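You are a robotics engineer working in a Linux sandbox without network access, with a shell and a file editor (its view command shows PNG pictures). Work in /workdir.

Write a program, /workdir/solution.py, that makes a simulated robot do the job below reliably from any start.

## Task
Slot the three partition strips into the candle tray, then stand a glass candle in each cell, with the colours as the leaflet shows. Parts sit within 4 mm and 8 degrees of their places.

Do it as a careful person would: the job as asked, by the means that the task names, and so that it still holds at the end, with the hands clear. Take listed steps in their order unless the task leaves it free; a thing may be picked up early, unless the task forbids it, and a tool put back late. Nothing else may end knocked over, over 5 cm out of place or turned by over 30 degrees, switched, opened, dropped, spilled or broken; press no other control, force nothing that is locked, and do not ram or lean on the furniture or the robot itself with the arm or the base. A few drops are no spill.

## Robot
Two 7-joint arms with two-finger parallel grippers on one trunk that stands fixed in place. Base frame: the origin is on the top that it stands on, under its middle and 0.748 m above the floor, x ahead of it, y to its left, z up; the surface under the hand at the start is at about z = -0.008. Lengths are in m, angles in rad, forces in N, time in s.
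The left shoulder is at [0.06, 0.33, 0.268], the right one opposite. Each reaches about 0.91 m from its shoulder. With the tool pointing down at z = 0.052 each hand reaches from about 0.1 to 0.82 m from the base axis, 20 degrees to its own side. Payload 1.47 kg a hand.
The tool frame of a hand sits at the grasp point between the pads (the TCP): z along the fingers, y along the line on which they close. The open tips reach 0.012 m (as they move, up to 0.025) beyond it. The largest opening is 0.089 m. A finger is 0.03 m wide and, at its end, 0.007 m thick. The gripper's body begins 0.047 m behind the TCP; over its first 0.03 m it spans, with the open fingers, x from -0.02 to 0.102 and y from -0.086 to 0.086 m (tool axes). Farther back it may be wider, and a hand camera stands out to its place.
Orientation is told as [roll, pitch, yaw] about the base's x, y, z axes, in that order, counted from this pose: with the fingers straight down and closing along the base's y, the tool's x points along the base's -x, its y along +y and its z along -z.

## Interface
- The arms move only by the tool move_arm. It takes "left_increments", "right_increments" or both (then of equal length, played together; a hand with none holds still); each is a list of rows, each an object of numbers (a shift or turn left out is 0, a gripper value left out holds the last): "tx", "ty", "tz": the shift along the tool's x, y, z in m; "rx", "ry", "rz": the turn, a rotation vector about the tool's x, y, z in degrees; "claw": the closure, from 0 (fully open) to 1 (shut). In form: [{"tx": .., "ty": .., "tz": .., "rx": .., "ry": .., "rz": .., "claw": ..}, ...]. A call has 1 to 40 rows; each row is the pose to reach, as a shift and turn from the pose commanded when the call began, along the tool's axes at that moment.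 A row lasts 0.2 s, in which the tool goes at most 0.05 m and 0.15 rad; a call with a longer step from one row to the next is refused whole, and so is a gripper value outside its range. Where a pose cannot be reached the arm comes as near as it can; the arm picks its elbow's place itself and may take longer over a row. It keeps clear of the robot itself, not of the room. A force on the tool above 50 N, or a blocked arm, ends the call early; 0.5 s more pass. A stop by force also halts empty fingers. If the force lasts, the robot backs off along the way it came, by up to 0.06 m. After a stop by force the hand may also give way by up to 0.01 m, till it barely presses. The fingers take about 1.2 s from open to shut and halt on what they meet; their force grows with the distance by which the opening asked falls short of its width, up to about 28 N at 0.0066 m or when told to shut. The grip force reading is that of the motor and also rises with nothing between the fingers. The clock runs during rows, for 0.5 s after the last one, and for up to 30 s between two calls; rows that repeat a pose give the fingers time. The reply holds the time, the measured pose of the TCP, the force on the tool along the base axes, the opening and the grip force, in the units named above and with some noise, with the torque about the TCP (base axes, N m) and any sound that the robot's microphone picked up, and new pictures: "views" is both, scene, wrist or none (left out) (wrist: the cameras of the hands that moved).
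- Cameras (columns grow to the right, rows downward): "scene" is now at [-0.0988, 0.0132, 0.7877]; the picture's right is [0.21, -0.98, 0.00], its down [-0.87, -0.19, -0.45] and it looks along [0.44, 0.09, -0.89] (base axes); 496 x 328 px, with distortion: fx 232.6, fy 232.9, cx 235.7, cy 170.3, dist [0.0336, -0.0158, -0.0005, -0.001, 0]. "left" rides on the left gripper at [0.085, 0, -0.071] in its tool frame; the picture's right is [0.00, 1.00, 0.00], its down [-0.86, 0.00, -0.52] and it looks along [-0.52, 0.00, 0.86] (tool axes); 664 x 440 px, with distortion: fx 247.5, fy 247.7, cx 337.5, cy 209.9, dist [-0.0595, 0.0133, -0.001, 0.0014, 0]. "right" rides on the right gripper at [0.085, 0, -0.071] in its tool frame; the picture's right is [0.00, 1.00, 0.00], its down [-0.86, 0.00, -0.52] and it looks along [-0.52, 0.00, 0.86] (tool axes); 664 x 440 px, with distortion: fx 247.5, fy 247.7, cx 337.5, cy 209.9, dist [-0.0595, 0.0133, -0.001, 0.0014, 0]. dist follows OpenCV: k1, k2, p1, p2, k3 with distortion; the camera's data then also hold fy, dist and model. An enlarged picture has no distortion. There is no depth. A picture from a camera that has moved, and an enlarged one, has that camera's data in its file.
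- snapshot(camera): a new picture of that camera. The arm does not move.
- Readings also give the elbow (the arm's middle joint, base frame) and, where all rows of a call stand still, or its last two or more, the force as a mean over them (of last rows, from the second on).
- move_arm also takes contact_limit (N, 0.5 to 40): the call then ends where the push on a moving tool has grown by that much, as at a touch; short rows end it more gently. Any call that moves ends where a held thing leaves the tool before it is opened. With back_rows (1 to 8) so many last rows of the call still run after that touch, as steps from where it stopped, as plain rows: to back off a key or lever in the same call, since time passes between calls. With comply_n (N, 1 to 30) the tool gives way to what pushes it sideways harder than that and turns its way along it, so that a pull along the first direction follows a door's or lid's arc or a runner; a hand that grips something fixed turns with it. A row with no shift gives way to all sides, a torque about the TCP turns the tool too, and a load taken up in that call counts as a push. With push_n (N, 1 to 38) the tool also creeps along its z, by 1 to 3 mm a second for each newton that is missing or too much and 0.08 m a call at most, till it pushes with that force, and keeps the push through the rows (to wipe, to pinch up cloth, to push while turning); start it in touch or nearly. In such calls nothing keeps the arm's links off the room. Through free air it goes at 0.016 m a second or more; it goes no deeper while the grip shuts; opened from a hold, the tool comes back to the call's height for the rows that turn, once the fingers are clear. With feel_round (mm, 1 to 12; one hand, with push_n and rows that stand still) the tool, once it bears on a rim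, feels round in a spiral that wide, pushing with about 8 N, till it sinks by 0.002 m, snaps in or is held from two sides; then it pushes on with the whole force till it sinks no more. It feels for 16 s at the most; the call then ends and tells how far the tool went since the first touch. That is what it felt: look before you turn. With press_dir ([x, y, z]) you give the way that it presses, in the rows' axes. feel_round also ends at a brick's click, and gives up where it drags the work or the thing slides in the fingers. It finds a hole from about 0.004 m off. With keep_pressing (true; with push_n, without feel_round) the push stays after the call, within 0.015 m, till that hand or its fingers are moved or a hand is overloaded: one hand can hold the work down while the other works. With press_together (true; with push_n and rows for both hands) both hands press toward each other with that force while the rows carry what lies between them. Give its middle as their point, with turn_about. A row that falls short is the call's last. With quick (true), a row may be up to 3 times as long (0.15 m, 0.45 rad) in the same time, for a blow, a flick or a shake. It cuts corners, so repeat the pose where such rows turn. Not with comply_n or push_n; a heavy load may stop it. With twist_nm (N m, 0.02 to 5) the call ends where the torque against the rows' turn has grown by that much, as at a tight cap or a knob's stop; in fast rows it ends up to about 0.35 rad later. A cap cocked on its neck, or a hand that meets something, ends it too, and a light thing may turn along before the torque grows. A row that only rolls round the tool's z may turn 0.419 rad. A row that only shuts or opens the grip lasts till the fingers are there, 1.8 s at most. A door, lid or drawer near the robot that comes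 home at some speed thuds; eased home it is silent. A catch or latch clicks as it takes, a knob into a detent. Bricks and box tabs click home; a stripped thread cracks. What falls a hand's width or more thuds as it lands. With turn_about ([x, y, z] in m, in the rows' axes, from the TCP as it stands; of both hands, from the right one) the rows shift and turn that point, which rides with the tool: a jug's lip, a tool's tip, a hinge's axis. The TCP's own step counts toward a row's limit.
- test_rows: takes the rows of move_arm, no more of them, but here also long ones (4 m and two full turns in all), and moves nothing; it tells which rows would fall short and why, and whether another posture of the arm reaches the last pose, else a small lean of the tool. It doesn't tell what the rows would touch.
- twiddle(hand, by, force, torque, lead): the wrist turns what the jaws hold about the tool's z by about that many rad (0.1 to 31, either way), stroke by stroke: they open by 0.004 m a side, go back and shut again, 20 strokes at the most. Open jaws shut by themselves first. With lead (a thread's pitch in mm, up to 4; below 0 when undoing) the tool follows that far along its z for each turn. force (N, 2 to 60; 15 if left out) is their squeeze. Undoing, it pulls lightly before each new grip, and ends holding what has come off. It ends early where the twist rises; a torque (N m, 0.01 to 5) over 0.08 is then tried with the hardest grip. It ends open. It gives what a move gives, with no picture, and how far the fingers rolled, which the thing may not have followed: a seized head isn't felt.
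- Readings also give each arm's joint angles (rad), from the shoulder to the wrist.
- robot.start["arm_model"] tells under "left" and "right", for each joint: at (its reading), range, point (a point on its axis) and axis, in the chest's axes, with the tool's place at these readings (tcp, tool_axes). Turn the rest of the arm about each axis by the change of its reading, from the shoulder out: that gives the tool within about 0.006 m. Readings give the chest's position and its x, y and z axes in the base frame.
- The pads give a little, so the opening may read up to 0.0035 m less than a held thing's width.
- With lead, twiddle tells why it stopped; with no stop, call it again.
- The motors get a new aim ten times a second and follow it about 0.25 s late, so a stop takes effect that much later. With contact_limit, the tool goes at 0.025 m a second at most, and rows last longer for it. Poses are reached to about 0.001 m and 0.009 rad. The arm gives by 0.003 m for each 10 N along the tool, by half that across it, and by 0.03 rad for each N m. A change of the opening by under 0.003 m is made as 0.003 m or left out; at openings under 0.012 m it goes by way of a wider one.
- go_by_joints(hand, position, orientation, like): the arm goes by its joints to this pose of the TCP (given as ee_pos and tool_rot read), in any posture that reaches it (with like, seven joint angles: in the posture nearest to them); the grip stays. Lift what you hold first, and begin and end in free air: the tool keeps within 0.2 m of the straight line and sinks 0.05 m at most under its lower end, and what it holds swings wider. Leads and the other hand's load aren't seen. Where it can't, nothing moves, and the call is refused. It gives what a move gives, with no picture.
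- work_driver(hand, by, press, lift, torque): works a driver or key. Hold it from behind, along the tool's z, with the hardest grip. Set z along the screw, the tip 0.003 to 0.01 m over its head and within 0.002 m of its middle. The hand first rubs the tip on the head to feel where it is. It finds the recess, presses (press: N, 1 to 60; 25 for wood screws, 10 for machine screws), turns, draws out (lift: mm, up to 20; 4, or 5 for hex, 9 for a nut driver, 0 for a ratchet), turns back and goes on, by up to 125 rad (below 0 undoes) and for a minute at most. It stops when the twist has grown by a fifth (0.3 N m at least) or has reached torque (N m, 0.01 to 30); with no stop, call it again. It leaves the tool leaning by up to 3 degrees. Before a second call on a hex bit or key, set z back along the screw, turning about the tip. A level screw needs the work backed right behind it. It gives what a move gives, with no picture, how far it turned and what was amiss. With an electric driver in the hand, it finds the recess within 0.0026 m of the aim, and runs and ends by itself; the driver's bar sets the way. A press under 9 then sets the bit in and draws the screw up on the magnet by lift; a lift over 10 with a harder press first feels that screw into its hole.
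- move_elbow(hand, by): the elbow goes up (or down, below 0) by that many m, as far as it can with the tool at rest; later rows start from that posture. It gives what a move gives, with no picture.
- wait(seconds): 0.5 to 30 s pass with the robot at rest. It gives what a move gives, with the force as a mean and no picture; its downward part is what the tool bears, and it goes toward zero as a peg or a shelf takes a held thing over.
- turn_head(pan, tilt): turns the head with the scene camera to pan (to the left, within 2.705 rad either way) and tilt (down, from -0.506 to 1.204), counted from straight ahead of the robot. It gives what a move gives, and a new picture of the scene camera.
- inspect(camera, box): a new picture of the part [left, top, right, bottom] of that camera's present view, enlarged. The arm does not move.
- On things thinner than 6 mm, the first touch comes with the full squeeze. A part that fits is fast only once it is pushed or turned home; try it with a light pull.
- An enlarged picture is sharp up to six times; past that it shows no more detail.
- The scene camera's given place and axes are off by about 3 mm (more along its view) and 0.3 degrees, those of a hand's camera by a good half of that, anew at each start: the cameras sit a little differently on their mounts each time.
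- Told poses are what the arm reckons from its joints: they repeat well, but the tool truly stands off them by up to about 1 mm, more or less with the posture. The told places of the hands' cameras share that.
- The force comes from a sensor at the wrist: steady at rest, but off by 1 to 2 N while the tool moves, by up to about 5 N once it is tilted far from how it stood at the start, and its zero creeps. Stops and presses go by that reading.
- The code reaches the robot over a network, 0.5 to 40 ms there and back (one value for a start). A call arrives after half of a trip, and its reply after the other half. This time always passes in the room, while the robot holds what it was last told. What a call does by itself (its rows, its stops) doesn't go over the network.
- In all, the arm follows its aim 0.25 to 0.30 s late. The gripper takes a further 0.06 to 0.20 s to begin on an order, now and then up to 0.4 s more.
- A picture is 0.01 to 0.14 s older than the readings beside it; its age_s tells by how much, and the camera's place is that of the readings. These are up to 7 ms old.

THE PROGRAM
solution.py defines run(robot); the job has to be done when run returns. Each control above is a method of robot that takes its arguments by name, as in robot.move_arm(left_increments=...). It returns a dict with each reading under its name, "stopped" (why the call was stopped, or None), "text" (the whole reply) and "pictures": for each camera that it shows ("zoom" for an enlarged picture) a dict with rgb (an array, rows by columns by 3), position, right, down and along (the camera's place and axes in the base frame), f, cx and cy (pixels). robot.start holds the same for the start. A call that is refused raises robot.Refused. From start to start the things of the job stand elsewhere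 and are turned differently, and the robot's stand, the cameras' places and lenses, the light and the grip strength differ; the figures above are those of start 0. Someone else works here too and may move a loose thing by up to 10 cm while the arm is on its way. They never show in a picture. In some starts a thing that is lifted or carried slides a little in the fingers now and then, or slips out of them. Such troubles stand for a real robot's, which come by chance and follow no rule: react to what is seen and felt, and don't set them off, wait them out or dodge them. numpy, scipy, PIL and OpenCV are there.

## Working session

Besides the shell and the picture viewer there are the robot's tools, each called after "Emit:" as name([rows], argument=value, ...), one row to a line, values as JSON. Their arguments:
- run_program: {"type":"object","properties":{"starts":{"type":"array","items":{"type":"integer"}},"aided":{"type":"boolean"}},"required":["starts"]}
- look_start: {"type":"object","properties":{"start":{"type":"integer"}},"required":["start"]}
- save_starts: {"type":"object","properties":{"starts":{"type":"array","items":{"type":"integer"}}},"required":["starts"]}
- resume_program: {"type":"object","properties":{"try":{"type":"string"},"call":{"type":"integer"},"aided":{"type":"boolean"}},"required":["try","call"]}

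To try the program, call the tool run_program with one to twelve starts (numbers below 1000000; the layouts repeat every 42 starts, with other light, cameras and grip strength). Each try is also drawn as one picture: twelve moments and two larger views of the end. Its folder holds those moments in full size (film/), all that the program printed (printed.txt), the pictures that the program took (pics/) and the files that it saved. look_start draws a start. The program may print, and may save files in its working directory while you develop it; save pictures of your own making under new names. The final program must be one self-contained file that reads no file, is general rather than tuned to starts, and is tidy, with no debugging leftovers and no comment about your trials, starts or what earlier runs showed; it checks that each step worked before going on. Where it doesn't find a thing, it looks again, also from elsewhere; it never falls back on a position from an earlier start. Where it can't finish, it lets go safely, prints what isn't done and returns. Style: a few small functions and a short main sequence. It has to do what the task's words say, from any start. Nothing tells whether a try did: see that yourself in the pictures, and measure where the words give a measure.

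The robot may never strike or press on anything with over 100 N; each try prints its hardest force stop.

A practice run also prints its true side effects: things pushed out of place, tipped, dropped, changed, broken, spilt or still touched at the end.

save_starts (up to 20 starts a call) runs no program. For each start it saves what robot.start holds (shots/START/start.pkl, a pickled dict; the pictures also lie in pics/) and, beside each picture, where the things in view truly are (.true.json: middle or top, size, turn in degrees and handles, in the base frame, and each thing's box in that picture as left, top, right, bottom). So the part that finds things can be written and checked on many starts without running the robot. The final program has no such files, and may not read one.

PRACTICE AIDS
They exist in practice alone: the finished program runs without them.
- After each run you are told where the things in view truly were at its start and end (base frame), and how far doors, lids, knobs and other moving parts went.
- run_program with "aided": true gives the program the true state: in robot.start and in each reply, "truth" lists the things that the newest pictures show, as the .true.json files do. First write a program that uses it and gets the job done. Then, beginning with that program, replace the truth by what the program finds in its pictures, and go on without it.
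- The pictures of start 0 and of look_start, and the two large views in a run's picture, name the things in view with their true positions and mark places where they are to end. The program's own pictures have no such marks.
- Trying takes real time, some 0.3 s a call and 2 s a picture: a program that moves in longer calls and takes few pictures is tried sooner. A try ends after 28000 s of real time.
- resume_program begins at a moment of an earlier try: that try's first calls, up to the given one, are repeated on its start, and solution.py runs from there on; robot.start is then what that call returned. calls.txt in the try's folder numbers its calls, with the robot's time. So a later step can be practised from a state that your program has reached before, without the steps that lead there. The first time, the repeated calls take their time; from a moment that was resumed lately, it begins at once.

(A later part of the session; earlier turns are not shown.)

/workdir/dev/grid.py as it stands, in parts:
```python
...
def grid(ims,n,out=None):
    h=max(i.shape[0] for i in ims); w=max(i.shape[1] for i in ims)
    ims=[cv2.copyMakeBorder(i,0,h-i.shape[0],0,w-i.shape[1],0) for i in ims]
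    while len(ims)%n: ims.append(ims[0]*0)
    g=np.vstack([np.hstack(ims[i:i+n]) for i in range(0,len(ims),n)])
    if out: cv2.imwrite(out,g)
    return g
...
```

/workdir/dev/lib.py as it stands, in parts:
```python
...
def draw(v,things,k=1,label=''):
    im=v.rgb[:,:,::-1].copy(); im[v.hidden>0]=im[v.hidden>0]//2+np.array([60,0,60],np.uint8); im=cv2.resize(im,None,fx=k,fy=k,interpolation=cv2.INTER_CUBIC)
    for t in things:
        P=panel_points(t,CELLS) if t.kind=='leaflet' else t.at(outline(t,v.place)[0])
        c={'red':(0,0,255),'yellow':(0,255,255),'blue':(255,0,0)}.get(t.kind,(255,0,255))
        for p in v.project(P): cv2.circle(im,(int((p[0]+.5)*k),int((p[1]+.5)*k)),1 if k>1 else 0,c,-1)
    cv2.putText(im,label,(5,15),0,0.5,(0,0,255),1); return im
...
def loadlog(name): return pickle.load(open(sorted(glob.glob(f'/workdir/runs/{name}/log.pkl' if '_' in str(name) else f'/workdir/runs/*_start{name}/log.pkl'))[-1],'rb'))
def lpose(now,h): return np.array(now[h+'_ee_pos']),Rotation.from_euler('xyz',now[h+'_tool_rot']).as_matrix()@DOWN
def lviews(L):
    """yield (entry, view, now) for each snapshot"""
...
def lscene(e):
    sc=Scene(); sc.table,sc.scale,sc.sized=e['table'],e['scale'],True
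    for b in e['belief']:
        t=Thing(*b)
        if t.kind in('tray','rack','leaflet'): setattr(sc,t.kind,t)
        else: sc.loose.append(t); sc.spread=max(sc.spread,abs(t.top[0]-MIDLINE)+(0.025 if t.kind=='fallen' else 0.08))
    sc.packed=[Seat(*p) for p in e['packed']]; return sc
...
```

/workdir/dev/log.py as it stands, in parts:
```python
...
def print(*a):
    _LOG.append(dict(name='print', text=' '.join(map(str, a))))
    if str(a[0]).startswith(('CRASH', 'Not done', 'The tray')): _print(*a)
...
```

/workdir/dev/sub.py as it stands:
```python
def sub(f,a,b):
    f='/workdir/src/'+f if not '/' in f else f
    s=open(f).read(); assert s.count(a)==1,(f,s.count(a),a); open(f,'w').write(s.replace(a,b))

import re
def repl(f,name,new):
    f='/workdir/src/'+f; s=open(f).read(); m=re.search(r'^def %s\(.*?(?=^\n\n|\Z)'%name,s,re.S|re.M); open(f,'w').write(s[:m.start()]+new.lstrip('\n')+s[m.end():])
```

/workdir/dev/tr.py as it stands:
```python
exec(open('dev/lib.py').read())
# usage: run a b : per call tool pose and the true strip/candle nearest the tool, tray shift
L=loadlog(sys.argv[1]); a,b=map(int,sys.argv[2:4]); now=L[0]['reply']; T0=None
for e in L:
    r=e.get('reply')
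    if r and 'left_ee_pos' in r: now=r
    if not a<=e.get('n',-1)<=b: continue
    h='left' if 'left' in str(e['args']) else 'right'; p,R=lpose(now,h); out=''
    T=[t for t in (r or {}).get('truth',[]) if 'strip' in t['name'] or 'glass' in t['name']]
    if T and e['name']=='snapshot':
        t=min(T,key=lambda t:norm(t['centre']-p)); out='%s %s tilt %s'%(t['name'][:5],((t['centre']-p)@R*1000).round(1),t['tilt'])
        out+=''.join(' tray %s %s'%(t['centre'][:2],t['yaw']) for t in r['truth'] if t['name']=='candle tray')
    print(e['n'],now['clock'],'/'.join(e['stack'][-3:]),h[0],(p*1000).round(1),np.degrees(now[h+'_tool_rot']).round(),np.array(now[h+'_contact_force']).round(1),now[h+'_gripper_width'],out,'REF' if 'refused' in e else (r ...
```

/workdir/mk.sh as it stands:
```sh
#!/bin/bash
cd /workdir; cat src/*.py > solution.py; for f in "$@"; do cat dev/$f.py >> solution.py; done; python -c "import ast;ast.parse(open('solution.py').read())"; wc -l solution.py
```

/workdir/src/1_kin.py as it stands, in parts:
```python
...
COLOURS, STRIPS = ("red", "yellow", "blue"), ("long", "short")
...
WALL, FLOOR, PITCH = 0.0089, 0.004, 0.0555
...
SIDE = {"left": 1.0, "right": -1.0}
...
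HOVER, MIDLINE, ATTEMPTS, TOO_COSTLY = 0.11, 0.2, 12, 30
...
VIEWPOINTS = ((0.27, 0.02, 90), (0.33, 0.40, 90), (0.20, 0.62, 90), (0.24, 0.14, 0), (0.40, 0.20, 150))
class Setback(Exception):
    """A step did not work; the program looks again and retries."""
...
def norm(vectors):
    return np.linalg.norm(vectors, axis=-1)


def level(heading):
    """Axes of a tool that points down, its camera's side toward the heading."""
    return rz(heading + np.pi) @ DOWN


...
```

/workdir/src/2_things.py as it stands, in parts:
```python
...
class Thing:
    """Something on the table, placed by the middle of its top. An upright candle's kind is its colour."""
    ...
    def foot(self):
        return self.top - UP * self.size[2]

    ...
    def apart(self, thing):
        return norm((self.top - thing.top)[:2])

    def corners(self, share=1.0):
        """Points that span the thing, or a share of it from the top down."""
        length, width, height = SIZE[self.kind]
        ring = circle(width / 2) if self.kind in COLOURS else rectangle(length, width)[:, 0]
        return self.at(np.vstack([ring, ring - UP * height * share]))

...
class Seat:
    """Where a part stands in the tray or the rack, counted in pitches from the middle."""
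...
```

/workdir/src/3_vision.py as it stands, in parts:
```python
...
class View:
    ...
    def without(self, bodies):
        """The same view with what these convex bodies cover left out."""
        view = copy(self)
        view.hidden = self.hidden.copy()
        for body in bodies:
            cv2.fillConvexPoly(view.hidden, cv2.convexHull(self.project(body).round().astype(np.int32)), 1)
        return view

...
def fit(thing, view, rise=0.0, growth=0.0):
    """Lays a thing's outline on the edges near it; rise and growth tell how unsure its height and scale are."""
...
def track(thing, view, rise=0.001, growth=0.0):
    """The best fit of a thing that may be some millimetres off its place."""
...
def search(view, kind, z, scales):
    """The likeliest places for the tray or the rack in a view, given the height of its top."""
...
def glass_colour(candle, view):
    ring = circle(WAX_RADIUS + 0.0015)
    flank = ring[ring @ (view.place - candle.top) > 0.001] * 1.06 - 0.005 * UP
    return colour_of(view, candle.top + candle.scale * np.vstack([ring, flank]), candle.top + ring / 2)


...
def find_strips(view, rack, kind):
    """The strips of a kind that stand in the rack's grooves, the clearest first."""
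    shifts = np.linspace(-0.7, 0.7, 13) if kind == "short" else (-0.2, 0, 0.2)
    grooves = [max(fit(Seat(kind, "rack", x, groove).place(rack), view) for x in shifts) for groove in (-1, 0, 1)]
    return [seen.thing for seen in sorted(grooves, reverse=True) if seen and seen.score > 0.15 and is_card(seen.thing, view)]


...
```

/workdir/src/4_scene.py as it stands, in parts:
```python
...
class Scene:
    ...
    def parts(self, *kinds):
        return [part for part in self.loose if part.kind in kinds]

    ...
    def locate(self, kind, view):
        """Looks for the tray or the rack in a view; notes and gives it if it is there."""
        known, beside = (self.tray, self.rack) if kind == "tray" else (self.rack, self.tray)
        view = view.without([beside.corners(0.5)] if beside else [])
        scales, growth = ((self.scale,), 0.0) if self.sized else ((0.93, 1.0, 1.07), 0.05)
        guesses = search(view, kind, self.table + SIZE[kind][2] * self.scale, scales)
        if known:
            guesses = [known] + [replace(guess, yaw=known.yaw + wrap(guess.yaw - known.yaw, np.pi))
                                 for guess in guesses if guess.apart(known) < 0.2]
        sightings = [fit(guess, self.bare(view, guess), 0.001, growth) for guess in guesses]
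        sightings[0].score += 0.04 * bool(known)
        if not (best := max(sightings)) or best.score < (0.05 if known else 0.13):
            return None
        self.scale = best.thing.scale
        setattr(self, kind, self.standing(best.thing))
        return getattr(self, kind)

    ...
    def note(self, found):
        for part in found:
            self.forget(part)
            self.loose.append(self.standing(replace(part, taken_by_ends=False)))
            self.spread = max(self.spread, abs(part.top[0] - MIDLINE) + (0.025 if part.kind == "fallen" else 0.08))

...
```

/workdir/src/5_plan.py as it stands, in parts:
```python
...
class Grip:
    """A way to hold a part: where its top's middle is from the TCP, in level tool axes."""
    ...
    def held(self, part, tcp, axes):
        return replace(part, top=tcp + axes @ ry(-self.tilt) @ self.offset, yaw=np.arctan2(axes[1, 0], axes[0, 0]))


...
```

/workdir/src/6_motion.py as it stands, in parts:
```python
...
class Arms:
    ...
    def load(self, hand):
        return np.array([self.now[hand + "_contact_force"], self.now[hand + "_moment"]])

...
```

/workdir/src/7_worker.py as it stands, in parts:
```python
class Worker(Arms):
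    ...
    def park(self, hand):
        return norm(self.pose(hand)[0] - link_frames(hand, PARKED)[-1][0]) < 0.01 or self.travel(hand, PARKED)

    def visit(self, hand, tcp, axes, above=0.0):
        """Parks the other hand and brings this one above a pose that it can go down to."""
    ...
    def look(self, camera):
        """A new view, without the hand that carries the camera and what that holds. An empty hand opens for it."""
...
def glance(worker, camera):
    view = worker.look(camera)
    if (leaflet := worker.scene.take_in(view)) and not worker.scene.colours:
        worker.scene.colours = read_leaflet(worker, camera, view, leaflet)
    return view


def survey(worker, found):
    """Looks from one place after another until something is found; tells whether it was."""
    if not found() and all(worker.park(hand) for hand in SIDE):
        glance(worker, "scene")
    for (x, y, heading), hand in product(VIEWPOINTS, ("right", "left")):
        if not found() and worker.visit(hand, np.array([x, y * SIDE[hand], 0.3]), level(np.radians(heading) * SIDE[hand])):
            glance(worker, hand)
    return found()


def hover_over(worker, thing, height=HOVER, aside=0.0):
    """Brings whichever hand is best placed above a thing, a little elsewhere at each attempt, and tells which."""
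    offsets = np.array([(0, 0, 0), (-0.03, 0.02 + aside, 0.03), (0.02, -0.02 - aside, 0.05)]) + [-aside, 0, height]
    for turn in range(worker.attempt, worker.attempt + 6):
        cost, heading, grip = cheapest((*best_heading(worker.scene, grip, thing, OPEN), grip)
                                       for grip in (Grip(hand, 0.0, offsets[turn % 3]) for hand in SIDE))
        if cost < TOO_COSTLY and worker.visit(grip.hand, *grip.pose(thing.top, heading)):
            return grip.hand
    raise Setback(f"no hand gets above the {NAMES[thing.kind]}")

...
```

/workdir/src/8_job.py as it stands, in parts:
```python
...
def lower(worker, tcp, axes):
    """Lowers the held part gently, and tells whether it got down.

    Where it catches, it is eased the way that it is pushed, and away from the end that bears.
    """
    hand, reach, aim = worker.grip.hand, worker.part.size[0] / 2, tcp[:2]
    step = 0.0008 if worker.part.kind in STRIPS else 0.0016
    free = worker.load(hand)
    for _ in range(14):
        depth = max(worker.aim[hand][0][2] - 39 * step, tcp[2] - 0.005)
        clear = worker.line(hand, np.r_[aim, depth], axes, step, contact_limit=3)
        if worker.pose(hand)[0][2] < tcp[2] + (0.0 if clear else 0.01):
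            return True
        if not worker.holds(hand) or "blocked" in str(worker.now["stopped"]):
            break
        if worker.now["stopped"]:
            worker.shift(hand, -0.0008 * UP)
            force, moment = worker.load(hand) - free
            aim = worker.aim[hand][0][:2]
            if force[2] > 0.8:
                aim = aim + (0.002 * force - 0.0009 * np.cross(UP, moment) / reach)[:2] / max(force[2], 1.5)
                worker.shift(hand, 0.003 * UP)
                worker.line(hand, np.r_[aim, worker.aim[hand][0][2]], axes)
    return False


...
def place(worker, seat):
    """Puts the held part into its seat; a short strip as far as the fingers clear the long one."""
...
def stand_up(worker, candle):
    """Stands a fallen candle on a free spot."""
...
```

Emit:
run_program(starts=[42,45,46,47,48,49,50,51,52,53,58,68], aided=true)

```text
start 42: the program ran to its end; ended at 561 s after 353 calls; force stops 0; side effects: none; picture: runs/023_start42/film.png
truly, at the start (base frame, m): candle tray middle [0.363, 0.043, 0.011], turned -18.0 degrees; long partition strip middle [0.284, 0.325, 0.021], turned -85.0 degrees; short partition strip middle [0.204, 0.318, 0.021], turned -85.0 degrees; short partition strip middle [0.244, 0.321, 0.021], turned -85.0 degrees; glass candle middle [0.378, -0.277, 0.026], turned 82.0 degrees; glass candle middle [0.181, 0.16, 0.026], turned -79.0 degrees; glass candle middle [0.291, -0.125, 0.026], turned 12.0 degrees; glass candle middle [0.288, -0.222, 0.026], turned 142.0 degrees; glass candle middle [0.485, -0.166, 0.026], turned 146.0 degrees; glass candle middle [0.193, -0.024, 0.026], turned 144.0 degrees; leaflet middle [0.603, 0.168, 0.128], turned -85.0 degrees; partition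 strip carton middle [0.75, -0.371, 0.066], turned -81.0 degrees
truly, at the end (base frame, m): candle tray middle [0.364, 0.043, 0.011], turned -18.0 degrees; long partition strip middle [0.364, 0.043, 0.019], turned 162.0 degrees; short partition strip middle [0.39, 0.035, 0.019], turned -108.0 degrees; short partition strip middle [0.337, 0.051, 0.019], turned -108.0 degrees; glass candle middle [0.319, 0.088, 0.03], turned -176.0 degrees; glass candle middle [0.355, 0.018, 0.03], turned -67.0 degrees; glass candle middle [0.303, 0.034, 0.03], turned -21.0 degrees; glass candle middle [0.426, 0.054, 0.03], turned -97.0 degrees; glass candle middle [0.371, 0.07, 0.03], turned 53.0 degrees; glass candle middle [0.409, 0.0, 0.03], turned -175.0 degrees; partition strip carton middle [0.75, -0.371, 0.066], turned -81.0 degrees
The tray is packed.
colours yrbybr table -0.0081 scale 1.0021 real 470 cpu 25

start 45: the program ran to its end; ended at 492 s after 321 calls; force stops 0; side effects: none; picture: runs/023_start45/film.png
truly, at the start (base frame, m): candle tray middle [0.265, 0.018, 0.016], turned -94.0 degrees; long partition strip middle [0.285, 0.217, 0.025], turned -88.0 degrees; short partition strip middle [0.21, 0.214, 0.025], turned -88.0 degrees; short partition strip middle [0.247, 0.216, 0.025], turned -88.0 degrees; glass candle middle [0.005, -0.101, 0.03], turned -3.0 degrees; glass candle middle [0.401, -0.105, 0.03], turned 113.0 degrees; glass candle middle [0.146, -0.226, 0.03], turned 81.0 degrees; glass candle middle [0.381, -0.19, 0.03], turned 41.0 degrees; glass candle middle [0.114, 0.091, 0.03], turned -108.0 degrees; glass candle middle [0.27, -0.144, 0.03], turned -165.0 degrees; leaflet middle [0.584, -0.045, 0.14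], turned -79.0 degrees
truly, at the end (base frame, m): candle tray middle [0.264, 0.022, 0.015], turned -94.0 degrees; long partition strip middle [0.264, 0.023, 0.023], turned -94.0 degrees; short partition strip middle [0.262, -0.003, 0.023], turned 176.0 degrees; short partition strip middle [0.266, 0.048, 0.023], turned 176.0 degrees; glass candle middle [0.293, 0.072, 0.033], turned 98.0 degrees; glass candle middle [0.238, 0.025, 0.033], turned 154.0 degrees; glass candle middle [0.286, -0.03, 0.033], turned -14.0 degrees; glass candle middle [0.242, 0.076, 0.033], turned 111.0 degrees; glass candle middle [0.29, 0.021, 0.033], turned 158.0 degrees; glass candle middle [0.235, -0.028, 0.033], turned -169.0 degrees; partition strip carton middle [0.719, -0.499, 0.07], turned -84.0 degrees
The tray is packed.
colours yrbybr table -0.0025 scale 0.9336 real 430 cpu 24

start 46: the program ran to its end; ended at 677 s after 467 calls; force stops 0; side effects: none; picture: runs/023_start46/film.png
truly, at the start (base frame, m): candle tray middle [0.261, 0.003, 0.017], turned -105.0 degrees; long partition strip middle [0.324, 0.209, 0.027], turned -94.0 degrees; short partition strip middle [0.247, 0.215, 0.027], turned -94.0 degrees; short partition strip middle [0.286, 0.212, 0.027], turned -94.0 degrees; glass candle middle [0.307, -0.161, 0.032], turned 24.0 degrees; glass candle middle [0.251, -0.239, 0.032], turned 38.0 degrees; glass candle middle [0.373, -0.228, 0.032], turned -6.0 degrees; glass candle middle [0.474, -0.285, 0.032], turned -127.0 degrees; glass candle middle [0.4, -0.132, 0.032], turned -21.0 degrees; glass candle middle [0.407, -0.04, 0.032], turned 73.0 degrees; leaflet middle [0.561, -0.026, 0.122], turned -90.0 degrees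; partition strip carton middle [0.672, -0.553, 0.066], turned -90.0 degrees
truly, at the end (base frame, m): candle tray middle [0.251, 0.007, 0.017], turned -99.0 degrees; long partition strip middle [0.251, 0.007, 0.025], turned -99.0 degrees; short partition strip middle [0.255, 0.033, 0.025], turned 171.0 degrees; short partition strip middle [0.247, -0.019, 0.025], turned -9.0 degrees; glass candle middle [0.285, 0.056, 0.036], turned 20.0 degrees; glass candle middle [0.278, 0.003, 0.036], turned 58.0 degrees; glass candle middle [0.234, 0.064, 0.036], turned 62.0 degrees; glass candle middle [0.269, -0.049, 0.036], turned -72.0 degrees; glass candle middle [0.225, 0.012, 0.036], turned -45.0 degrees; glass candle middle [0.217, -0.04, 0.036], turned 93.0 degrees; partition strip carton middle [0.672, -0.553, 0.066], turned -90.0 degrees
The tray is packed.
colours yrbybr table -0.0010 scale 0.9570 real 648 cpu 30

start 47: the program ran to its end; ended at 419 s after 269 calls; force stops 0; side effects: none; picture: runs/023_start47/film.png
truly, at the start (base frame, m): candle tray middle [0.277, -0.022, 0.019], turned -92.0 degrees; long partition strip middle [0.324, 0.199, 0.029], turned -92.0 degrees; short partition strip middle [0.238, 0.202, 0.029], turned -92.0 degrees; short partition strip middle [0.281, 0.201, 0.029], turned -92.0 degrees; glass candle middle [0.021, -0.197, 0.035], turned 76.0 degrees; glass candle middle [0.129, 0.03, 0.035], turned -88.0 degrees; glass candle middle [0.191, -0.254, 0.035], turned -74.0 degrees; glass candle middle [0.277, -0.287, 0.035], turned -144.0 degrees; glass candle middle [0.393, -0.096, 0.035], turned -110.0 degrees; glass candle middle [0.389, -0.317, 0.035], turned 40.0 degrees; leaflet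 middle [0.593, -0.153, 0.129], turned -98.0 degrees; partition strip carton middle [0.692, -0.551, 0.073], turned -88.0 degrees
truly, at the end (base frame, m): candle tray middle [0.277, -0.02, 0.019], turned -92.0 degrees; long partition strip middle [0.277, -0.019, 0.027], turned -92.0 degrees; short partition strip middle [0.276, -0.049, 0.027], turned 178.0 degrees; short partition strip middle [0.279, 0.01, 0.027], turned -2.0 degrees; glass candle middle [0.31, 0.037, 0.039], turned -84.0 degrees; glass candle middle [0.307, -0.022, 0.039], turned -89.0 degrees; glass candle middle [0.25, 0.04, 0.039], turned -151.0 degrees; glass candle middle [0.305, -0.081, 0.039], turned -86.0 degrees; glass candle middle [0.249, -0.019, 0.039], turned -52.0 degrees; glass candle middle [0.246, -0.078, 0.039], turned 143.0 degrees; partition strip carton middle [0.692, -0.551, 0.073], turned -88.0 degrees
The tray is packed.
colours yrbybr table -0.0006 scale 1.0612 real 367 cpu 21

start 48: the program ran to its end; ended at 403 s after 252 calls; force stops 0; side effects: none; picture: runs/023_start48/film.png
truly, at the start (base frame, m): candle tray middle [0.329, -0.11, 0.013], turned -8.0 degrees; long partition strip middle [0.294, 0.237, 0.023], turned -93.0 degrees; short partition strip middle [0.213, 0.24, 0.023], turned -93.0 degrees; short partition strip middle [0.253, 0.238, 0.023], turned -93.0 degrees; glass candle middle [0.179, -0.21, 0.028], turned 30.0 degrees; glass candle middle [0.138, 0.039, 0.028], turned 33.0 degrees; glass candle middle [0.271, -0.279, 0.028], turned 176.0 degrees; glass candle middle [0.106, -0.093, 0.028], turned 175.0 degrees; glass candle middle [0.184, -0.077, 0.028], turned 141.0 degrees; glass candle middle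 [0.073, -0.199, 0.028], turned 149.0 degrees; leaflet middle [0.566, 0.039, 0.127], turned -98.0 degrees; partition strip carton middle [0.659, -0.516, 0.068], turned -89.0 degrees
truly, at the end (base frame, m): candle tray middle [0.328, -0.109, 0.013], turned -8.0 degrees; long partition strip middle [0.327, -0.109, 0.021], turned -8.0 degrees; short partition strip middle [0.355, -0.113, 0.021], turned -98.0 degrees; short partition strip middle [0.301, -0.106, 0.021], turned -98.0 degrees; glass candle middle [0.379, -0.145, 0.032], turned 81.0 degrees; glass candle middle [0.332, -0.082, 0.032], turned -20.0 degrees; glass candle middle [0.388, -0.089, 0.032], turned 93.0 degrees; glass candle middle [0.269, -0.129, 0.032], turned -134.0 degrees; glass candle middle [0.325, -0.136, 0.032], turned 118.0 degrees; glass candle middle [0.277, -0.074, 0.032], turned -159.0 degrees; partition strip carton middle [0.659, -0.516, 0.068], turned -89.0 degrees
The tray is packed.
colours yrbybr table -0.0055 scale 1.0013 real 378 cpu 21

start 49: the program ran to its end; ended at 384 s after 313 calls; force stops 0; side effects: none; picture: runs/023_start49/film.png
truly, at the start (base frame, m): candle tray middle [0.216, -0.343, 0.014], turned 83.0 degrees; long partition strip middle [0.108, -0.545, 0.024], turned 85.0 degrees; short partition strip middle [0.183, -0.551, 0.024], turned 85.0 degrees; short partition strip middle [0.146, -0.548, 0.024], turned 85.0 degrees; glass candle middle [0.105, 0.029, 0.028], turned 167.0 degrees; glass candle middle [0.263, -0.113, 0.028], turned 59.0 degrees; glass candle middle [0.068, -0.219, 0.028], turned -33.0 degrees; glass candle middle [0.346, 0.024, 0.028], turned 104.0 degrees; glass candle middle [0.28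, -0.205, 0.028], turned 178.0 degrees; glass candle middle [0.366, -0.13, 0.028], turned -60.0 degrees
truly, at the end (base frame, m): candle tray middle [0.216, -0.343, 0.014], turned 83.0 degrees; long partition strip middle [0.108, -0.545, 0.024], turned 85.0 degrees; short partition strip middle [0.183, -0.551, 0.024], turned 85.0 degrees; short partition strip middle [0.146, -0.548, 0.024], turned 85.0 degrees; glass candle middle [0.105, 0.029, 0.028], turned 167.0 degrees; glass candle middle [0.263, -0.113, 0.028], turned 59.0 degrees; glass candle middle [0.068, -0.219, 0.028], turned -33.0 degrees; glass candle middle [0.346, 0.024, 0.028], turned 104.0 degrees; glass candle middle [0.28, -0.205, 0.028], turned 178.0 degrees; glass candle middle [0.366, -0.13, 0.028], turned -60.0 degrees
Not done: long strip at (0, 0), short strip at (-0.5, 0), short strip at (0.5, 0), yellow candle at (0, 0.5), red candle at (-1, 0.5), blue candle at (1, 0.5), yellow candle at (0, -0.5), blue candle at (-1, -0.5), red candle at (1, -0.5)
colours yrbybr table -0.0043 scale 0.9396 real 277 cpu 20

start 50: the program ran to its end; ended at 576 s after 365 calls; force stops 0; side effects: none; picture: runs/023_start50/film.png
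truly, at the start (base frame, m): candle tray middle [0.229, -0.228, 0.017], turned 175.0 degrees; long partition strip middle [0.279, 0.021, 0.027], turned -83.0 degrees; short partition strip middle [0.198, 0.012, 0.027], turned -83.0 degrees; short partition strip middle [0.239, 0.017, 0.027], turned -83.0 degrees; glass candle middle [0.443, -0.569, 0.032], turned 66.0 degrees; glass candle middle [0.393, -0.315, 0.032], turned -113.0 degrees; glass candle middle [0.285, -0.566, 0.032], turned 172.0 degrees; glass candle middle [0.132, -0.452, 0.032], turned -55.0 degrees; glass candle middle [0.343, -0.075, 0.032], turned -67.0 degrees; glass candle middle [0.264, -0.383, 0.032], turned -51.0 degrees; leaflet middle [0.582, -0.248, 0.123], turned -88.0 degrees
truly, at the end (base frame, m): candle tray middle [0.229, -0.228, 0.017], turned 175.0 degrees; long partition strip middle [0.23, -0.228, 0.025], turned -5.0 degrees; short partition strip middle [0.201, -0.225, 0.025], turned -95.0 degrees; short partition strip middle [0.257, -0.231, 0.025], turned -95.0 degrees; glass candle middle [0.284, -0.261, 0.036], turned 134.0 degrees; glass candle middle [0.232, -0.199, 0.036], turned -43.0 degrees; glass candle middle [0.171, -0.251, 0.036], turned -58.0 degrees; glass candle middle [0.289, -0.205, 0.036], turned 51.0 degrees; glass candle middle [0.227, -0.256, 0.036], turned -87.0 degrees; glass candle middle [0.175, -0.194, 0.036], turned -26.0 degrees; partition strip carton middle [0.76, -0.663, 0.071], turned -79.0 degrees; leaflet middle [0.582, -0.248, 0.123], turned -88.0 degrees
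The tray is packed.
colours yrbybr table -0.0024 scale 1.0158 real 503 cpu 30

start 51: the program ran to its end; ended at 414 s after 266 calls; force stops 0; side effects: none; picture: runs/023_start51/film.png
truly, at the start (base frame, m): candle tray middle [0.394, 0.108, 0.017], turned -96.0 degrees; long partition strip middle [0.331, 0.318, 0.028], turned -94.0 degrees; short partition strip middle [0.247, 0.323, 0.028], turned -94.0 degrees; short partition strip middle [0.289, 0.32, 0.028], turned -94.0 degrees; glass candle middle [0.091, -0.192, 0.033], turned -108.0 degrees; glass candle middle [0.094, -0.076, 0.033], turned -76.0 degrees; glass candle middle [0.386, -0.04, 0.033], turned 101.0 degrees; glass candle middle [0.126, 0.023, 0.033], turned -41.0 degrees; glass candle middle [0.192, -0.112, 0.033], turned -37.0 degrees; glass candle middle [0.193, -0.232, 0.033], turned -105.0 degrees; leaflet middle [0.597, 0.2, 0.135], turned -94.0 degrees
truly, at the end (base frame, m): candle tray middle [0.395, 0.107, 0.017], turned -96.0 degrees; long partition strip middle [0.395, 0.107, 0.026], turned -96.0 degrees; short partition strip middle [0.392, 0.078, 0.026], turned 174.0 degrees; short partition strip middle [0.398, 0.135, 0.026], turned 174.0 degrees; glass candle middle [0.43, 0.161, 0.037], turned -129.0 degrees; glass candle middle [0.424, 0.104, 0.037], turned -52.0 degrees; glass candle middle [0.372, 0.167, 0.037], turned 95.0 degrees; glass candle middle [0.418, 0.046, 0.037], turned -62.0 degrees; glass candle middle [0.366, 0.109, 0.037], turned 16.0 degrees; glass candle middle [0.361, 0.052, 0.037], turned -126.0 degrees; partition strip carton middle [0.683, -0.44, 0.064], turned -90.0 degrees
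The tray is packed.
colours yrbybr table -0.0021 scale 1.0476 real 374 cpu 22

start 52: the program ran to its end; ended at 518 s after 319 calls; force stops 0; side effects: none; picture: runs/023_start52/film.png
truly, at the start (base frame, m): candle tray middle [0.211, 0.212, 0.015], turned -174.0 degrees; long partition strip middle [0.274, 0.39, 0.025], turned -87.0 degrees; short partition strip middle [0.198, 0.385, 0.025], turned -87.0 degrees; short partition strip middle [0.236, 0.387, 0.025], turned -87.0 degrees; glass candle middle [0.122, -0.021, 0.029], turned 166.0 degrees; glass candle middle [0.422, 0.067, 0.029], turned 9.0 degrees; glass candle middle [0.242, -0.114, 0.029], turned -92.0 degrees; glass candle middle [0.204, 0.043, 0.029], turned -42.0 degrees; glass candle middle [0.014, -0.149, 0.029], turned -30.0 degrees; glass candle middle [0.394, 0.252, 0.029], turned -27.0 degrees; leaflet middle [0.597, 0.187, 0.136], turned -81.0 degrees
truly, at the end (base frame, m): candle tray middle [0.213, 0.213, 0.015], turned -174.0 degrees; long partition strip middle [0.213, 0.213, 0.023], turned -174.0 degrees; short partition strip middle [0.238, 0.216, 0.023], turned 95.0 degrees; short partition strip middle [0.187, 0.211, 0.023], turned -85.0 degrees; glass candle middle [0.157, 0.235, 0.033], turned 141.0 degrees; glass candle middle [0.21, 0.24, 0.033], turned 30.0 degrees; glass candle middle [0.162, 0.182, 0.033], turned -87.0 degrees; glass candle middle [0.262, 0.245, 0.033], turned -82.0 degrees; glass candle middle [0.215, 0.186, 0.033], turned 35.0 degrees; glass candle middle [0.267, 0.192, 0.033], turned 53.0 degrees
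The tray is packed.
colours yrbybr table -0.0030 scale 0.9518 real 454 cpu 24

start 53: the program ran to its end; ended at 491 s after 319 calls; force stops 0; side effects: none; picture: runs/023_start53/film.png
truly, at the start (base frame, m): candle tray middle [0.306, 0.164, 0.019], turned 164.0 degrees; long partition strip middle [0.327, 0.361, 0.029], turned -95.0 degrees; short partition strip middle [0.243, 0.368, 0.029], turned -95.0 degrees; short partition strip middle [0.285, 0.364, 0.029], turned -95.0 degrees; glass candle middle [0.03, -0.121, 0.035], turned 24.0 degrees; glass candle middle [0.199, -0.088, 0.035], turned -16.0 degrees; glass candle middle [0.385, 0.018, 0.035], turned 112.0 degrees; glass candle middle [0.375, -0.186, 0.035], turned 123.0 degrees; glass candle middle [0.165, -0.219, 0.035], turned -75.0 degrees; glass candle middle [0.283, -0.093, 0.035], turned -138.0 degrees; leaflet middle [0.584, -0.011, 0.122], turned -101.0 degrees
truly, at the end (base frame, m): candle tray middle [0.306, 0.165, 0.019], turned 164.0 degrees; long partition strip middle [0.307, 0.166, 0.027], turned 164.0 degrees; short partition strip middle [0.334, 0.158, 0.027], turned -106.0 degrees; short partition strip middle [0.278, 0.174, 0.027], turned -106.0 degrees; glass candle middle [0.353, 0.121, 0.039], turned 128.0 degrees; glass candle middle [0.297, 0.137, 0.039], turned 3.0 degrees; glass candle middle [0.37, 0.178, 0.039], turned -174.0 degrees; glass candle middle [0.241, 0.154, 0.039], turned 107.0 degrees; glass candle middle [0.314, 0.194, 0.039], turned -167.0 degrees; glass candle middle [0.258, 0.21, 0.039], turned -94.0 degrees; partition strip carton middle [0.665, -0.403, 0.066], turned -91.0 degrees
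The tray is packed.
colours yrbybr table -0.0015 scale 1.0514 real 432 cpu 24

start 58: the program ran to its end; ended at 447 s after 280 calls; force stops 0; side effects: none; picture: runs/023_start58/film.png
truly, at the start (base frame, m): candle tray middle [0.071, 0.178, 0.013], turned 170.0 degrees; long partition strip middle [0.295, 0.26, 0.022], turned -86.0 degrees; short partition strip middle [0.218, 0.255, 0.022], turned -86.0 degrees; short partition strip middle [0.256, 0.258, 0.022], turned -86.0 degrees; glass candle middle [0.394, -0.216, 0.027], turned 160.0 degrees; glass candle middle [0.553, -0.258, 0.027], turned 95.0 degrees; glass candle middle [0.261, -0.247, 0.027], turned 20.0 degrees; glass candle middle [0.343, -0.319, 0.027], turned -86.0 degrees; glass candle middle [0.226, -0.142, 0.027], turned 123.0 degrees; glass candle middle [0.382, -0.011, 0.027], turned -51.0 degrees; leaflet middle [0.603, 0.049, 0.127], turned -83.0 degrees
truly, at the end (base frame, m): candle tray middle [0.072, 0.178, 0.013], turned 170.0 degrees; long partition strip middle [0.073, 0.178, 0.02], turned -10.0 degrees; short partition strip middle [0.099, 0.174, 0.02], turned 80.0 degrees; short partition strip middle [0.046, 0.183, 0.02], turned 81.0 degrees; glass candle middle [0.025, 0.214, 0.031], turned 121.0 degrees; glass candle middle [0.068, 0.152, 0.031], turned -155.0 degrees; glass candle middle [0.13, 0.196, 0.031], turned -80.0 degrees; glass candle middle [0.015, 0.161, 0.031], turned 69.0 degrees; glass candle middle [0.077, 0.205, 0.031], turned -16.0 degrees; glass candle middle [0.121, 0.143, 0.031], turned 43.0 degrees; partition strip carton middle [0.745, -0.446, 0.061], turned -82.0 degrees
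The tray is packed.
colours yrbybr table -0.0057 scale 0.9602 real 406 cpu 27

start 68: the program ran to its end; ended at 464 s after 296 calls; force stops 0; side effects: none; picture: runs/023_start68/film.png
truly, at the start (base frame, m): candle tray middle [0.331, -0.149, 0.018], turned -77.0 degrees; long partition strip middle [0.276, 0.078, 0.028], turned -88.0 degrees; short partition strip middle [0.194, 0.076, 0.028], turned -88.0 degrees; short partition strip middle [0.235, 0.077, 0.028], turned -88.0 degrees; glass candle middle [0.206, -0.552, 0.033], turned -126.0 degrees; glass candle middle [0.102, -0.044, 0.033], turned 14.0 degrees; glass candle middle [0.277, -0.427, 0.033], turned 140.0 degrees; glass candle middle [0.158, -0.232, 0.033], turned 145.0 degrees; glass candle middle [0.057, -0.497, 0.033], turned 54.0 degrees; glass candle middle [0.361, 0.004, 0.033], turned -68.0 degrees; leaflet middle [0.565, -0.081, 0.126], turned -84.0 degrees
truly, at the end (base frame, m): candle tray middle [0.332, -0.149, 0.018], turned -77.0 degrees; long partition strip middle [0.332, -0.149, 0.026], turned -77.0 degrees; short partition strip middle [0.326, -0.122, 0.026], turned -167.0 degrees; short partition strip middle [0.339, -0.177, 0.026], turned -167.0 degrees; glass candle middle [0.347, -0.088, 0.037], turned -23.0 degrees; glass candle middle [0.305, -0.156, 0.037], turned 12.0 degrees; glass candle middle [0.372, -0.198, 0.037], turned 138.0 degrees; glass candle middle [0.292, -0.101, 0.037], turned 53.0 degrees; glass candle middle [0.359, -0.142, 0.037], turned 143.0 degrees; glass candle middle [0.318, -0.21, 0.037], turned -115.0 degrees; partition strip carton middle [0.701, -0.642, 0.072], turned -84.0 degrees
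The tray is packed.
colours yrbybr table -0.0013 scale 1.0100 real 411 cpu 23
```

```bash
cd /workdir && python dev/rep.py $(cd runs; ls -d 023_*) | cut -c1-150
```

```text
== 023_start42 calls 353 dscale 0.02% dtable 0.1
   108 1 pick/shift/line STOP SLIP [0.2446, 0.3213, 0.1214]
   255 >> blue candle at (1, 0.5) it isn't seen in its seat
   315 held blue tilt 0.0 [ 0.5 -0.4 -8.2] 0
   caught c66
== 023_start45 calls 321 dscale 0.09% dtable -0.2
   101 held short tilt 0.0 [-0.6  0.3 -2.8] 1
   125 2 pick/shift/line STOP SLIP [0.2471, 0.2156, 0.1138]
   caught c103 c163
== 023_start46 calls 467 dscale 0.13% dtable -0.0
   225 held blue tilt 0.0 [ -0.4  -0.8 -10.4] 0
   281 >> blue candle at (1, 0.5) it doesn't go in
   420 >> blue candle at (-1, -0.5) the blue candle isn't seen where it was
   caught c141 c145 c229 c233 c237 c241 c245 c249 c253 c257 c261 c265 c267 c271 c275 c279 c288 c292 c296 c300 c304 c308 c312 c316 c320 c324 c328 c332 
== 023_start47 calls 269 dscale -0.53% dtable 1.2
   110 held short tilt 0.0 [-0.4  0.7 -0.6] 1
   244 >> red candle at (1, -0.5) the red candle isn't seen where it was
== 023_start48 calls 252 dscale -0.05% dtable 0.7
   43 held long tilt 0.0 [1.  0.6 0.4] 1
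== 023_start49 calls 313 dscale 0.07% dtable -0.3
   92 find_parts/hover_over/visit REFUSED it found no way there
   93 find_parts/hover_over/visit REFUSED it found no way there
   97 find_parts/hover_over/visit REFUSED it found no way there
   98 find_parts/hover_over/visit REFUSED it found no way there
   105 find_parts/hover_over/visit REFUSED it found no way there
   106 find_parts/hover_over/visit REFUSED it found no way there
   114 find_parts/hover_over/visit REFUSED it found no way there
   115 find_parts/hover_over/visit REFUSED it found no way there
   117 find_parts/hover_over/visit REFUSED it found no way there
   118 find_parts/hover_over/visit REFUSED it found no way there
   126 find_parts/hover_over/visit REFUSED it found no way there
   127 find_parts/hover_over/visit REFUSED it found no way there
   127 >> long strip at (0, 0) no hand gets above the rack
   135 find_parts/hover_over/visit REFUSED it found no way there
   136 find_parts/hover_over/visit REFUSED it found no way there
   138 find_parts/hover_over/visit REFUSED it found no way there
   139 find_parts/hover_over/visit REFUSED it found no way there
   146 find_parts/hover_over/visit REFUSED it found no way there
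   148 find_parts/hover_over/visit REFUSED it found no way there
   152 find_parts/hover_over/visit REFUSED it found no way there
   154 find_parts/hover_over/visit REFUSED it found no way there
   160 find_parts/hover_over/visit REFUSED it found no way there
   161 find_parts/hover_over/visit REFUSED it found no way there
   176 find_parts/hover_over/visit REFUSED it found no way there
   178 find_parts/hover_over/visit REFUSED it found no way there
   178 >> long strip at (0, 0) no hand gets above the rack
   184 >> long strip at (0, 0) no such part is seen
   201 find_parts/hover_over/visit REFUSED it found no way there
   203 find_parts/hover_over/visit REFUSED it found no way there
   216 find_parts/hover_over/visit REFUSED it found no way there
   217 find_parts/hover_over/visit REFUSED it found no way there
   230 >> long strip at (0, 0) no such part is seen
   234 >> long strip at (0, 0) no such part is seen
   238 >> long strip at (0, 0) no such part is seen
   255 find_parts/hover_over/visit REFUSED it found no way there
   256 find_parts/hover_over/visit REFUSED it found no way there
   262 >> long strip at (0, 0) no such part is seen
   265 >> long strip at (0, 0) no such part is seen
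   269 >> long strip at (0, 0) no such part is seen
   286 >> long strip at (0, 0) no such part is seen
   302 >> long strip at (0, 0) no such part is seen
   306 >> long strip at (0, 0) no such part is seen
   313 >> Not done: long strip at (0, 0), short strip at (-0.5, 0), short strip at (0.5, 0), yellow candle at (0, 0.5), red candle at (-1, 0.5), blue 
== 023_start50 calls 365 dscale -0.28% dtable 0.1
   114 1 pick/shift/line STOP SLIP [0.1978, 0.0126, 0.1217]
   131 held short tilt 0.0 [-0.2  0.3 -5.9] 0
   225 held red tilt 0.0 [ 0.3  0.4 -2.9] 1
   288 7 pick/shift/line STOP SLIP [0.1365, -0.4592, 0.1395]
   301 7 pick/shift/line STOP SLIP [0.1387, -0.4585, 0.1358]
   319 held blue tilt -0.25 [-0.2  0.2 -4.4] 0
== 023_start51 calls 266 dscale -0.24% dtable 1.0
== 023_start52 calls 319 dscale 0.25% dtable 0.2
== 023_start53 calls 319 dscale -0.07% dtable -0.4
   153 >> yellow candle at (0, 0.5) the yellow candle isn't seen where it was
== 023_start58 calls 280 dscale -0.19% dtable 0.1
   141 >> yellow candle at (0, 0.5) the yellow candle isn't seen where it was
== 023_start68 calls 296 dscale -0.23% dtable 0.4
   caught c73
```

```bash
cd /workdir && python - <<'EOF'
exec(open('dev/lib.py').read())
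L=loadlog('023_start49'); p=None
for e in L:
    if 'belief' in e:
        b=[(b[0],b[1][:2].round(2).tolist(),round(np.degrees(b[2]))) for b in e['belief'] if b[0] in('rack',)]
        if b!=p: print(e['n'],b); p=b
print([e['n'] for e in L if e['name']=='snapshot'])
EOF
python dev/tr.py 023_start46 224 234 | cut -c1-190; python dev/tr.py 023_start42 246 260 | cut -c1-190
```

```text
1 []
53 [('rack', [-0.21, 0.2], 89)]
185 []
193 [('rack', [-0.21, 0.2], 89)]
239 []
247 [('rack', [-0.21, 0.2], 89)]
270 []
278 [('rack', [-0.21, 0.2], 89)]
307 []
[2, 3, 15, 22, 32, 44, 46, 47, 52, 58, 68, 78, 184, 192, 230, 234, 238, 246, 262, 265, 269, 277, 286, 302, 306]
224 347.3 approach/visit/can_reach r [248.   55.6 186.3] [   0.   -0. -105.] [ 0.1  0.1 -0.3] 0.0451  
225 347.3 place/approach/look r [248.   55.6 186.3] [   0.   -0. -105.] [ 0.1  0.1 -0.3] 0.0451 glass [ 4.9  0.8 51.3] tilt 0 tray [0.262, 0.003] -105.0 
226 349.9 place/approach/line r [247.9  57.  133.7] [   0.   -0. -105.] [ 0.1 -0.2 -0.3] 0.0451  
227 349.9 place/approach/look r [247.9  57.  133.7] [   0.   -0. -105.] [ 0.1 -0.2 -0.3] 0.0451 glass [ 4.5  1.  51.7] tilt 0 tray [0.262, 0.003] -105.0 
228 356.7 place/lower/line r [247.5  56.6  87.6] [   0.   -0. -105.] [-0.1 -0.5  1.3] 0.0451  hand): the force on the tool change
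229 357.6 lower/shift/line r [247.5  56.6  87.6] [   0.   -0. -105.] [-0.1 -0.6  1.1] 0.0451  
230 358.6 lower/shift/line r [247.4  57.1  89.5] [   0.   -0. -105.] [-0.1 -0.4 -0.6] 0.0451  
231 359.5 place/lower/line r [246.2  54.6  89.2] [   0.   -0. -105.] [ 0.  -0.3 -0.3] 0.0451  
232 360.8 place/lower/line r [246.3  54.9  87.4] [   0.   -0. -105.] [-0.1  0.   1.1] 0.0451  and): the force on the tool changed
233 361.8 lower/shift/line r [246.3  54.9  87.4] [   0.   -0. -105.] [0.  0.1 1. ] 0.0451  
234 362.7 lower/shift/line r [245.9  54.3  89.6] [   0.   -0. -105.] [ 0.   0.2 -0.7] 0.0451  
246 392.8 visit/travel/hop r [308.1  34.4 182.3] [  0.   0. 178.] [ 0.2  0.3 -1.4] 0.0479  
247 392.8 approach/visit/can_reach r [308.1  34.4 182.3] [  0.   0. 178.] [ 0.2  0.3 -1.4] 0.0479  
248 392.8 place/approach/look r [308.1  34.4 182.3] [  0.   0. 178.] [ 0.2  0.3 -1.4] 0.0479 glass [-5.1  0.5 42.3] tilt 0 tray [0.364, 0.043] -18.0 
249 394.6 place/approach/line r [308.5  34.  129.3] [  0.   0. 178.] [ 0.3  0.6 -1.3] 0.0479  
250 394.6 place/approach/look r [308.5  34.  129.3] [  0.   0. 178.] [ 0.3  0.6 -1.3] 0.0479 glass [-6.5  0.1 42.3] tilt 0 tray [0.364, 0.043] -18.0 
251 402.8 place/lower/line r [308.8  34.5  72.2] [  0.   0. 178.] [0.5 0.3 0. ] 0.0479  hand): the force on the tool change
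252 404.0 place/let_go/jaws r [308.8  34.5  72.1] [  0.   0. 177.] [0.2 0.5 0.2] 0.0532  
253 406.1 rise/shift/line r [308.5  33.7 160.1] [  0.   0. 177.] [0.3 0.5 0.1] 0.0532  
254 407.4 is_seated/look/jaws r [308.5  33.7 160.1] [  0.   0. 177.] [ 0.3  0.5 -0.1] 0.0887  
255 407.4 is_seated/look r [308.5  33.7 160.1] [  0.   0. 177.] [ 0.3  0.5 -0.1] 0.0887 glass [ -5.8  -0.5 130.1] tilt 0 tray [0.364, 0.043] -18.0 
256 410.1 park/travel/hop r [419.4 -52.5 189. ] [  0.   0. 171.] [0.3 0.2 0.1] 0.0887  
257 411.9 park/travel/hop r [ 497.1 -174.3  218.5] [ -0.   0. 164.] [ 0.2  0.1 -0.1] 0.0887  
258 414.2 park/travel/hop r [ 531.8 -316.6  247.9] [ -0.  -0. 158.] [0.3 0.2 0.2] 0.0887  
259 416.9 park/travel/hop r [ 518.  -464.7  279.4] [ -0.  -0. 152.] [0.4 0.5 0.3] 0.0887  
260 420.2 park/travel/hop r [ 455.9 -600.8  312.2] [  0.   0. 146.] [ 0.2  0.4 -0.1] 0.0887  
```

```bash
cd /workdir && python - <<'EOF'
exec(open('dev/lib.py').read())
L=loadlog('023_start49'); ims=[]
for e,v,now in lviews(L):
    if e['n'] in(52,184):
        S=lscene(e); 
        for known in (0,1):
            if known and not S.rack: continue
            g=[S.rack] if known else search(v.without([S.tray.corners(.5)]),'rack',S.table+.02*S.scale,(S.scale,))
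            ss=sorted([fit(x,v,.001) for x in g]); print(e['n'],known,[(s.thing.top[:2].round(2).tolist(),round(float(s.score),2)) for s in ss])
        ims.append(draw(v,[ss[-1].thing],1,str(e['n'])))
L=loadlog('023_start42')
for e,v,now in lviews(L):
    if e['n']==255:
        S=lscene(e); t=S.locate('tray',v); c=Seat('blue','tray',1,.5).place(S.tray); s=track(c,v); print(bool(t),s,glass_colour(s.thing,v),s.thing.apart(c)); ims.append(draw(v,[s.thing,S.tray],1))
grid(ims,3,'view/a.png')
H={}
for f in sorted(glob.glob('runs/0[12]*/log.pkl')):
    if int(f[5:8])<17: continue
    L=pickle.load(open(f,'rb')); z0=None
    for e in L:
        if 'reply' in e and e['stack'][-3:]==['place','lower','line'] and e['reply']['stopped']:
            g=Grip(*e['grip']); P=Thing(*e['part']); h=g.held(P,*lpose(e['reply'],g.hand)); H.setdefault(P.kind if P.kind in STRIPS else 'c',[]).append(round((h.foot[2]-e['table']-FLOOR*P.scale)*1000/P.scale))
from collections import Counter
for k in H: print(k,sorted(Counter(H[k]).items()))
EOF
```

```text
52 0 [([-0.14, -0.12], -0.32), ([-0.14, -0.12], -0.31), ([-0.2, -0.6], -0.18), ([-0.1, -0.16], -0.12), ([-0.21, 0.2], 0.2), ([-0.21, 0.2], 0.2)]
184 0 [([0.11, -0.01], -0.47), ([0.11, -0.01], -0.46), ([-0.27, 0.01], -0.2), ([-0.27, 0.01], -0.2), ([-0.14, 0.32], -0.2), ([-0.14, 0.32], -0.2)]
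184 1 [([-0.21, 0.2], -0.6)]
True Sighting(thing=Thing(kind='blue', top=array([0.3 , 0.04, 0.06]), yaw=np.float64(2.8334659485771683), scale=np.float64(1.0021280992092798), taken_by_ends=False), score=np.float64(0.4), pinned=np.True_) None 0.0008802723817816405
long [(-1, 1), (0, 43), (1, 1), (2, 1), (3, 2), (5, 1), (32, 10), (33, 3)]
short [(12, 2), (13, 1), (14, 13), (15, 32), (16, 28), (17, 9), (18, 1), (20, 10), (21, 2), (31, 3), (32, 13), (33, 18), (34, 8), (35, 1), (37, 1), (39, 1)]
c [(-1, 1), (0, 222), (1, 32), (3, 1), (4, 3), (5, 1), (6, 1), (7, 3), (8, 1), (11, 2), (12, 12)]
```

View /workdir/view/a.png

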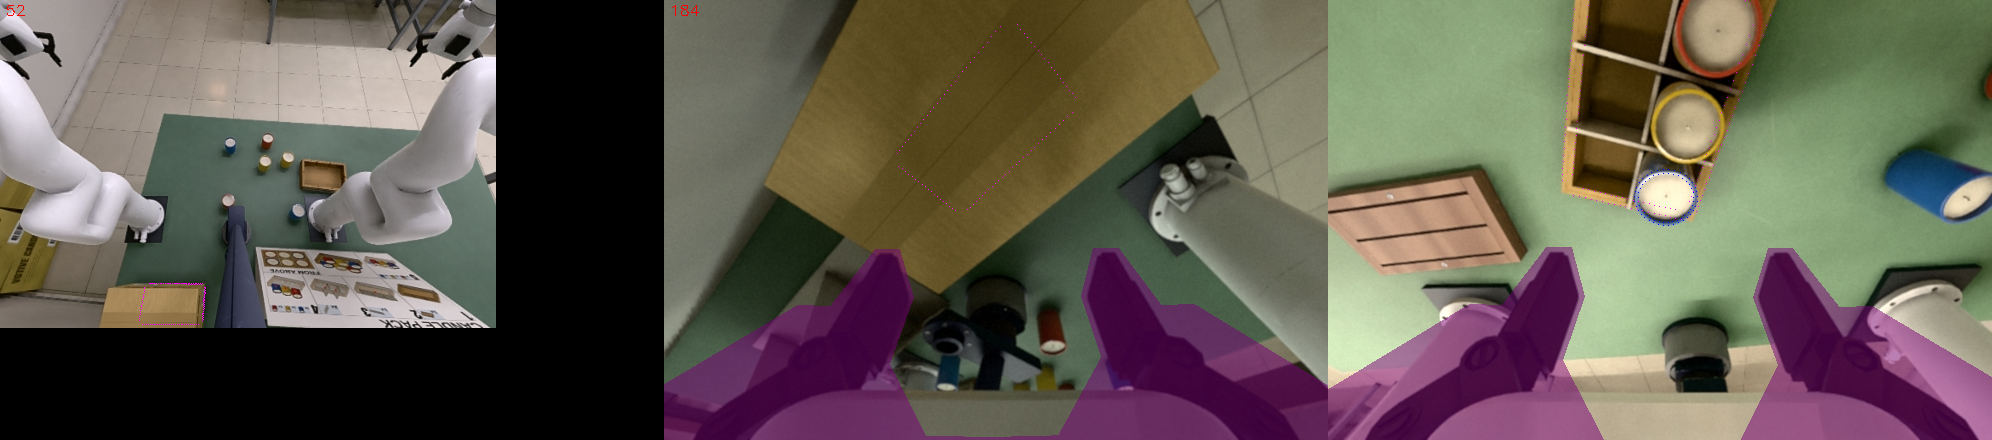

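```bash
cd /workdir && python - <<'EOF'
exec(open('dev/sub.py').read())
sub('4_scene.py','''        if not (best := max(sightings)) or best.score < (0.05 if known else 0.13):
            return None
''','''        best = max(sightings)
        if not best or best.score < (0.05 if known else 0.13) or abs(best.thing.top[0] - MIDLINE) > self.spread:
            return None
''')
repl('7_worker.py','survey','''
def survey(worker, found):
    """Looks from one place after another until something is found, and tells whether it was.

    Later attempts begin elsewhere, lest one view mislead them all.
    """
    places = [("scene", None)] + [(hand, place) for place in VIEWPOINTS for hand in ("right", "left")]
    for camera, place in places[worker.attempt // 2:] + places[:worker.attempt // 2]:
        if found():
            break
        if place:
            x, y, heading = np.array(place) * [1, SIDE[camera], SIDE[camera]]
            ready = worker.visit(camera, np.array([x, y, 0.3]), level(np.radians(heading)))
        else:
            ready = all(worker.park(hand) for hand in SIDE)
        if ready:
            glance(worker, camera)
    return found()
''')
repl('8_job.py','find_parts','''
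def look_in_rack(worker, kind):
    """Notes the strips of a kind in the rack. Unless some are seen, the rack counts as not found."""
    scene = worker.scene
    rack, scene.rack = scene.rack, None
    view = worker.look(hover_over(worker, rack, HOVER + 0.04))
    scene.rack = rack
    strips = find_strips(view, scene.locate("rack", view) or rack, kind)
    scene.note(strips[:1 if kind == "long" else 2])
    if not strips:
        scene.rack = None


def find_parts(worker, kind):
    """The loose parts of a kind. If none is known they are searched for, and a fallen candle is stood up."""
    scene = worker.scene
    if kind in STRIPS and not scene.parts(kind) and survey(worker, lambda: scene.rack):
        look_in_rack(worker, kind)
    if kind in COLOURS and survey(worker, lambda: scene.parts(kind, "fallen")):
        for candle in scene.parts("fallen"):
            if not scene.parts(kind):
                stand_up(worker, candle)
    if not scene.parts(kind):
        raise Setback("no such part is seen")
    return scene.parts(kind)
''')
sub('8_job.py','''    step = 0.0008 if worker.part.kind in STRIPS else 0.0016
''','''    step, slide = (0.0008, 0.012) if worker.part.kind in STRIPS else (0.0016, 0.022)
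''')
sub('8_job.py','(0.0 if clear else 0.01):','(0.0 if clear else slide):')
sub('8_job.py','"""Lowers the held part gently, and tells whether it got down.','"""Lowers the held part gently, and tells whether it got down, allowing for a slide in the fingers.')
exec(open('dev/lib.py').read())
for name,n in (('023_start47',244),('023_start53',153),('023_start58',141),('023_start46',420)):
    L=loadlog(name); e,v,now=[x for x in lviews(L) if x[0]['n']<=n][-1]; p=lpose(now,e['args']['camera'])[0]
    print(name,'nearest true candle from the tool: %.0f mm'%(1000*min(norm(np.array(t['centre'][:2])-p[:2]) for t in e['reply']['truth'] if t['name']=='glass candle')))
EOF
./mk.sh log
```

```text
023_start47 nearest true candle from the tool: 60 mm
023_start53 nearest true candle from the tool: 58 mm
023_start58 nearest true candle from the tool: 62 mm
023_start46 nearest true candle from the tool: 92 mm
1371 solution.py
```

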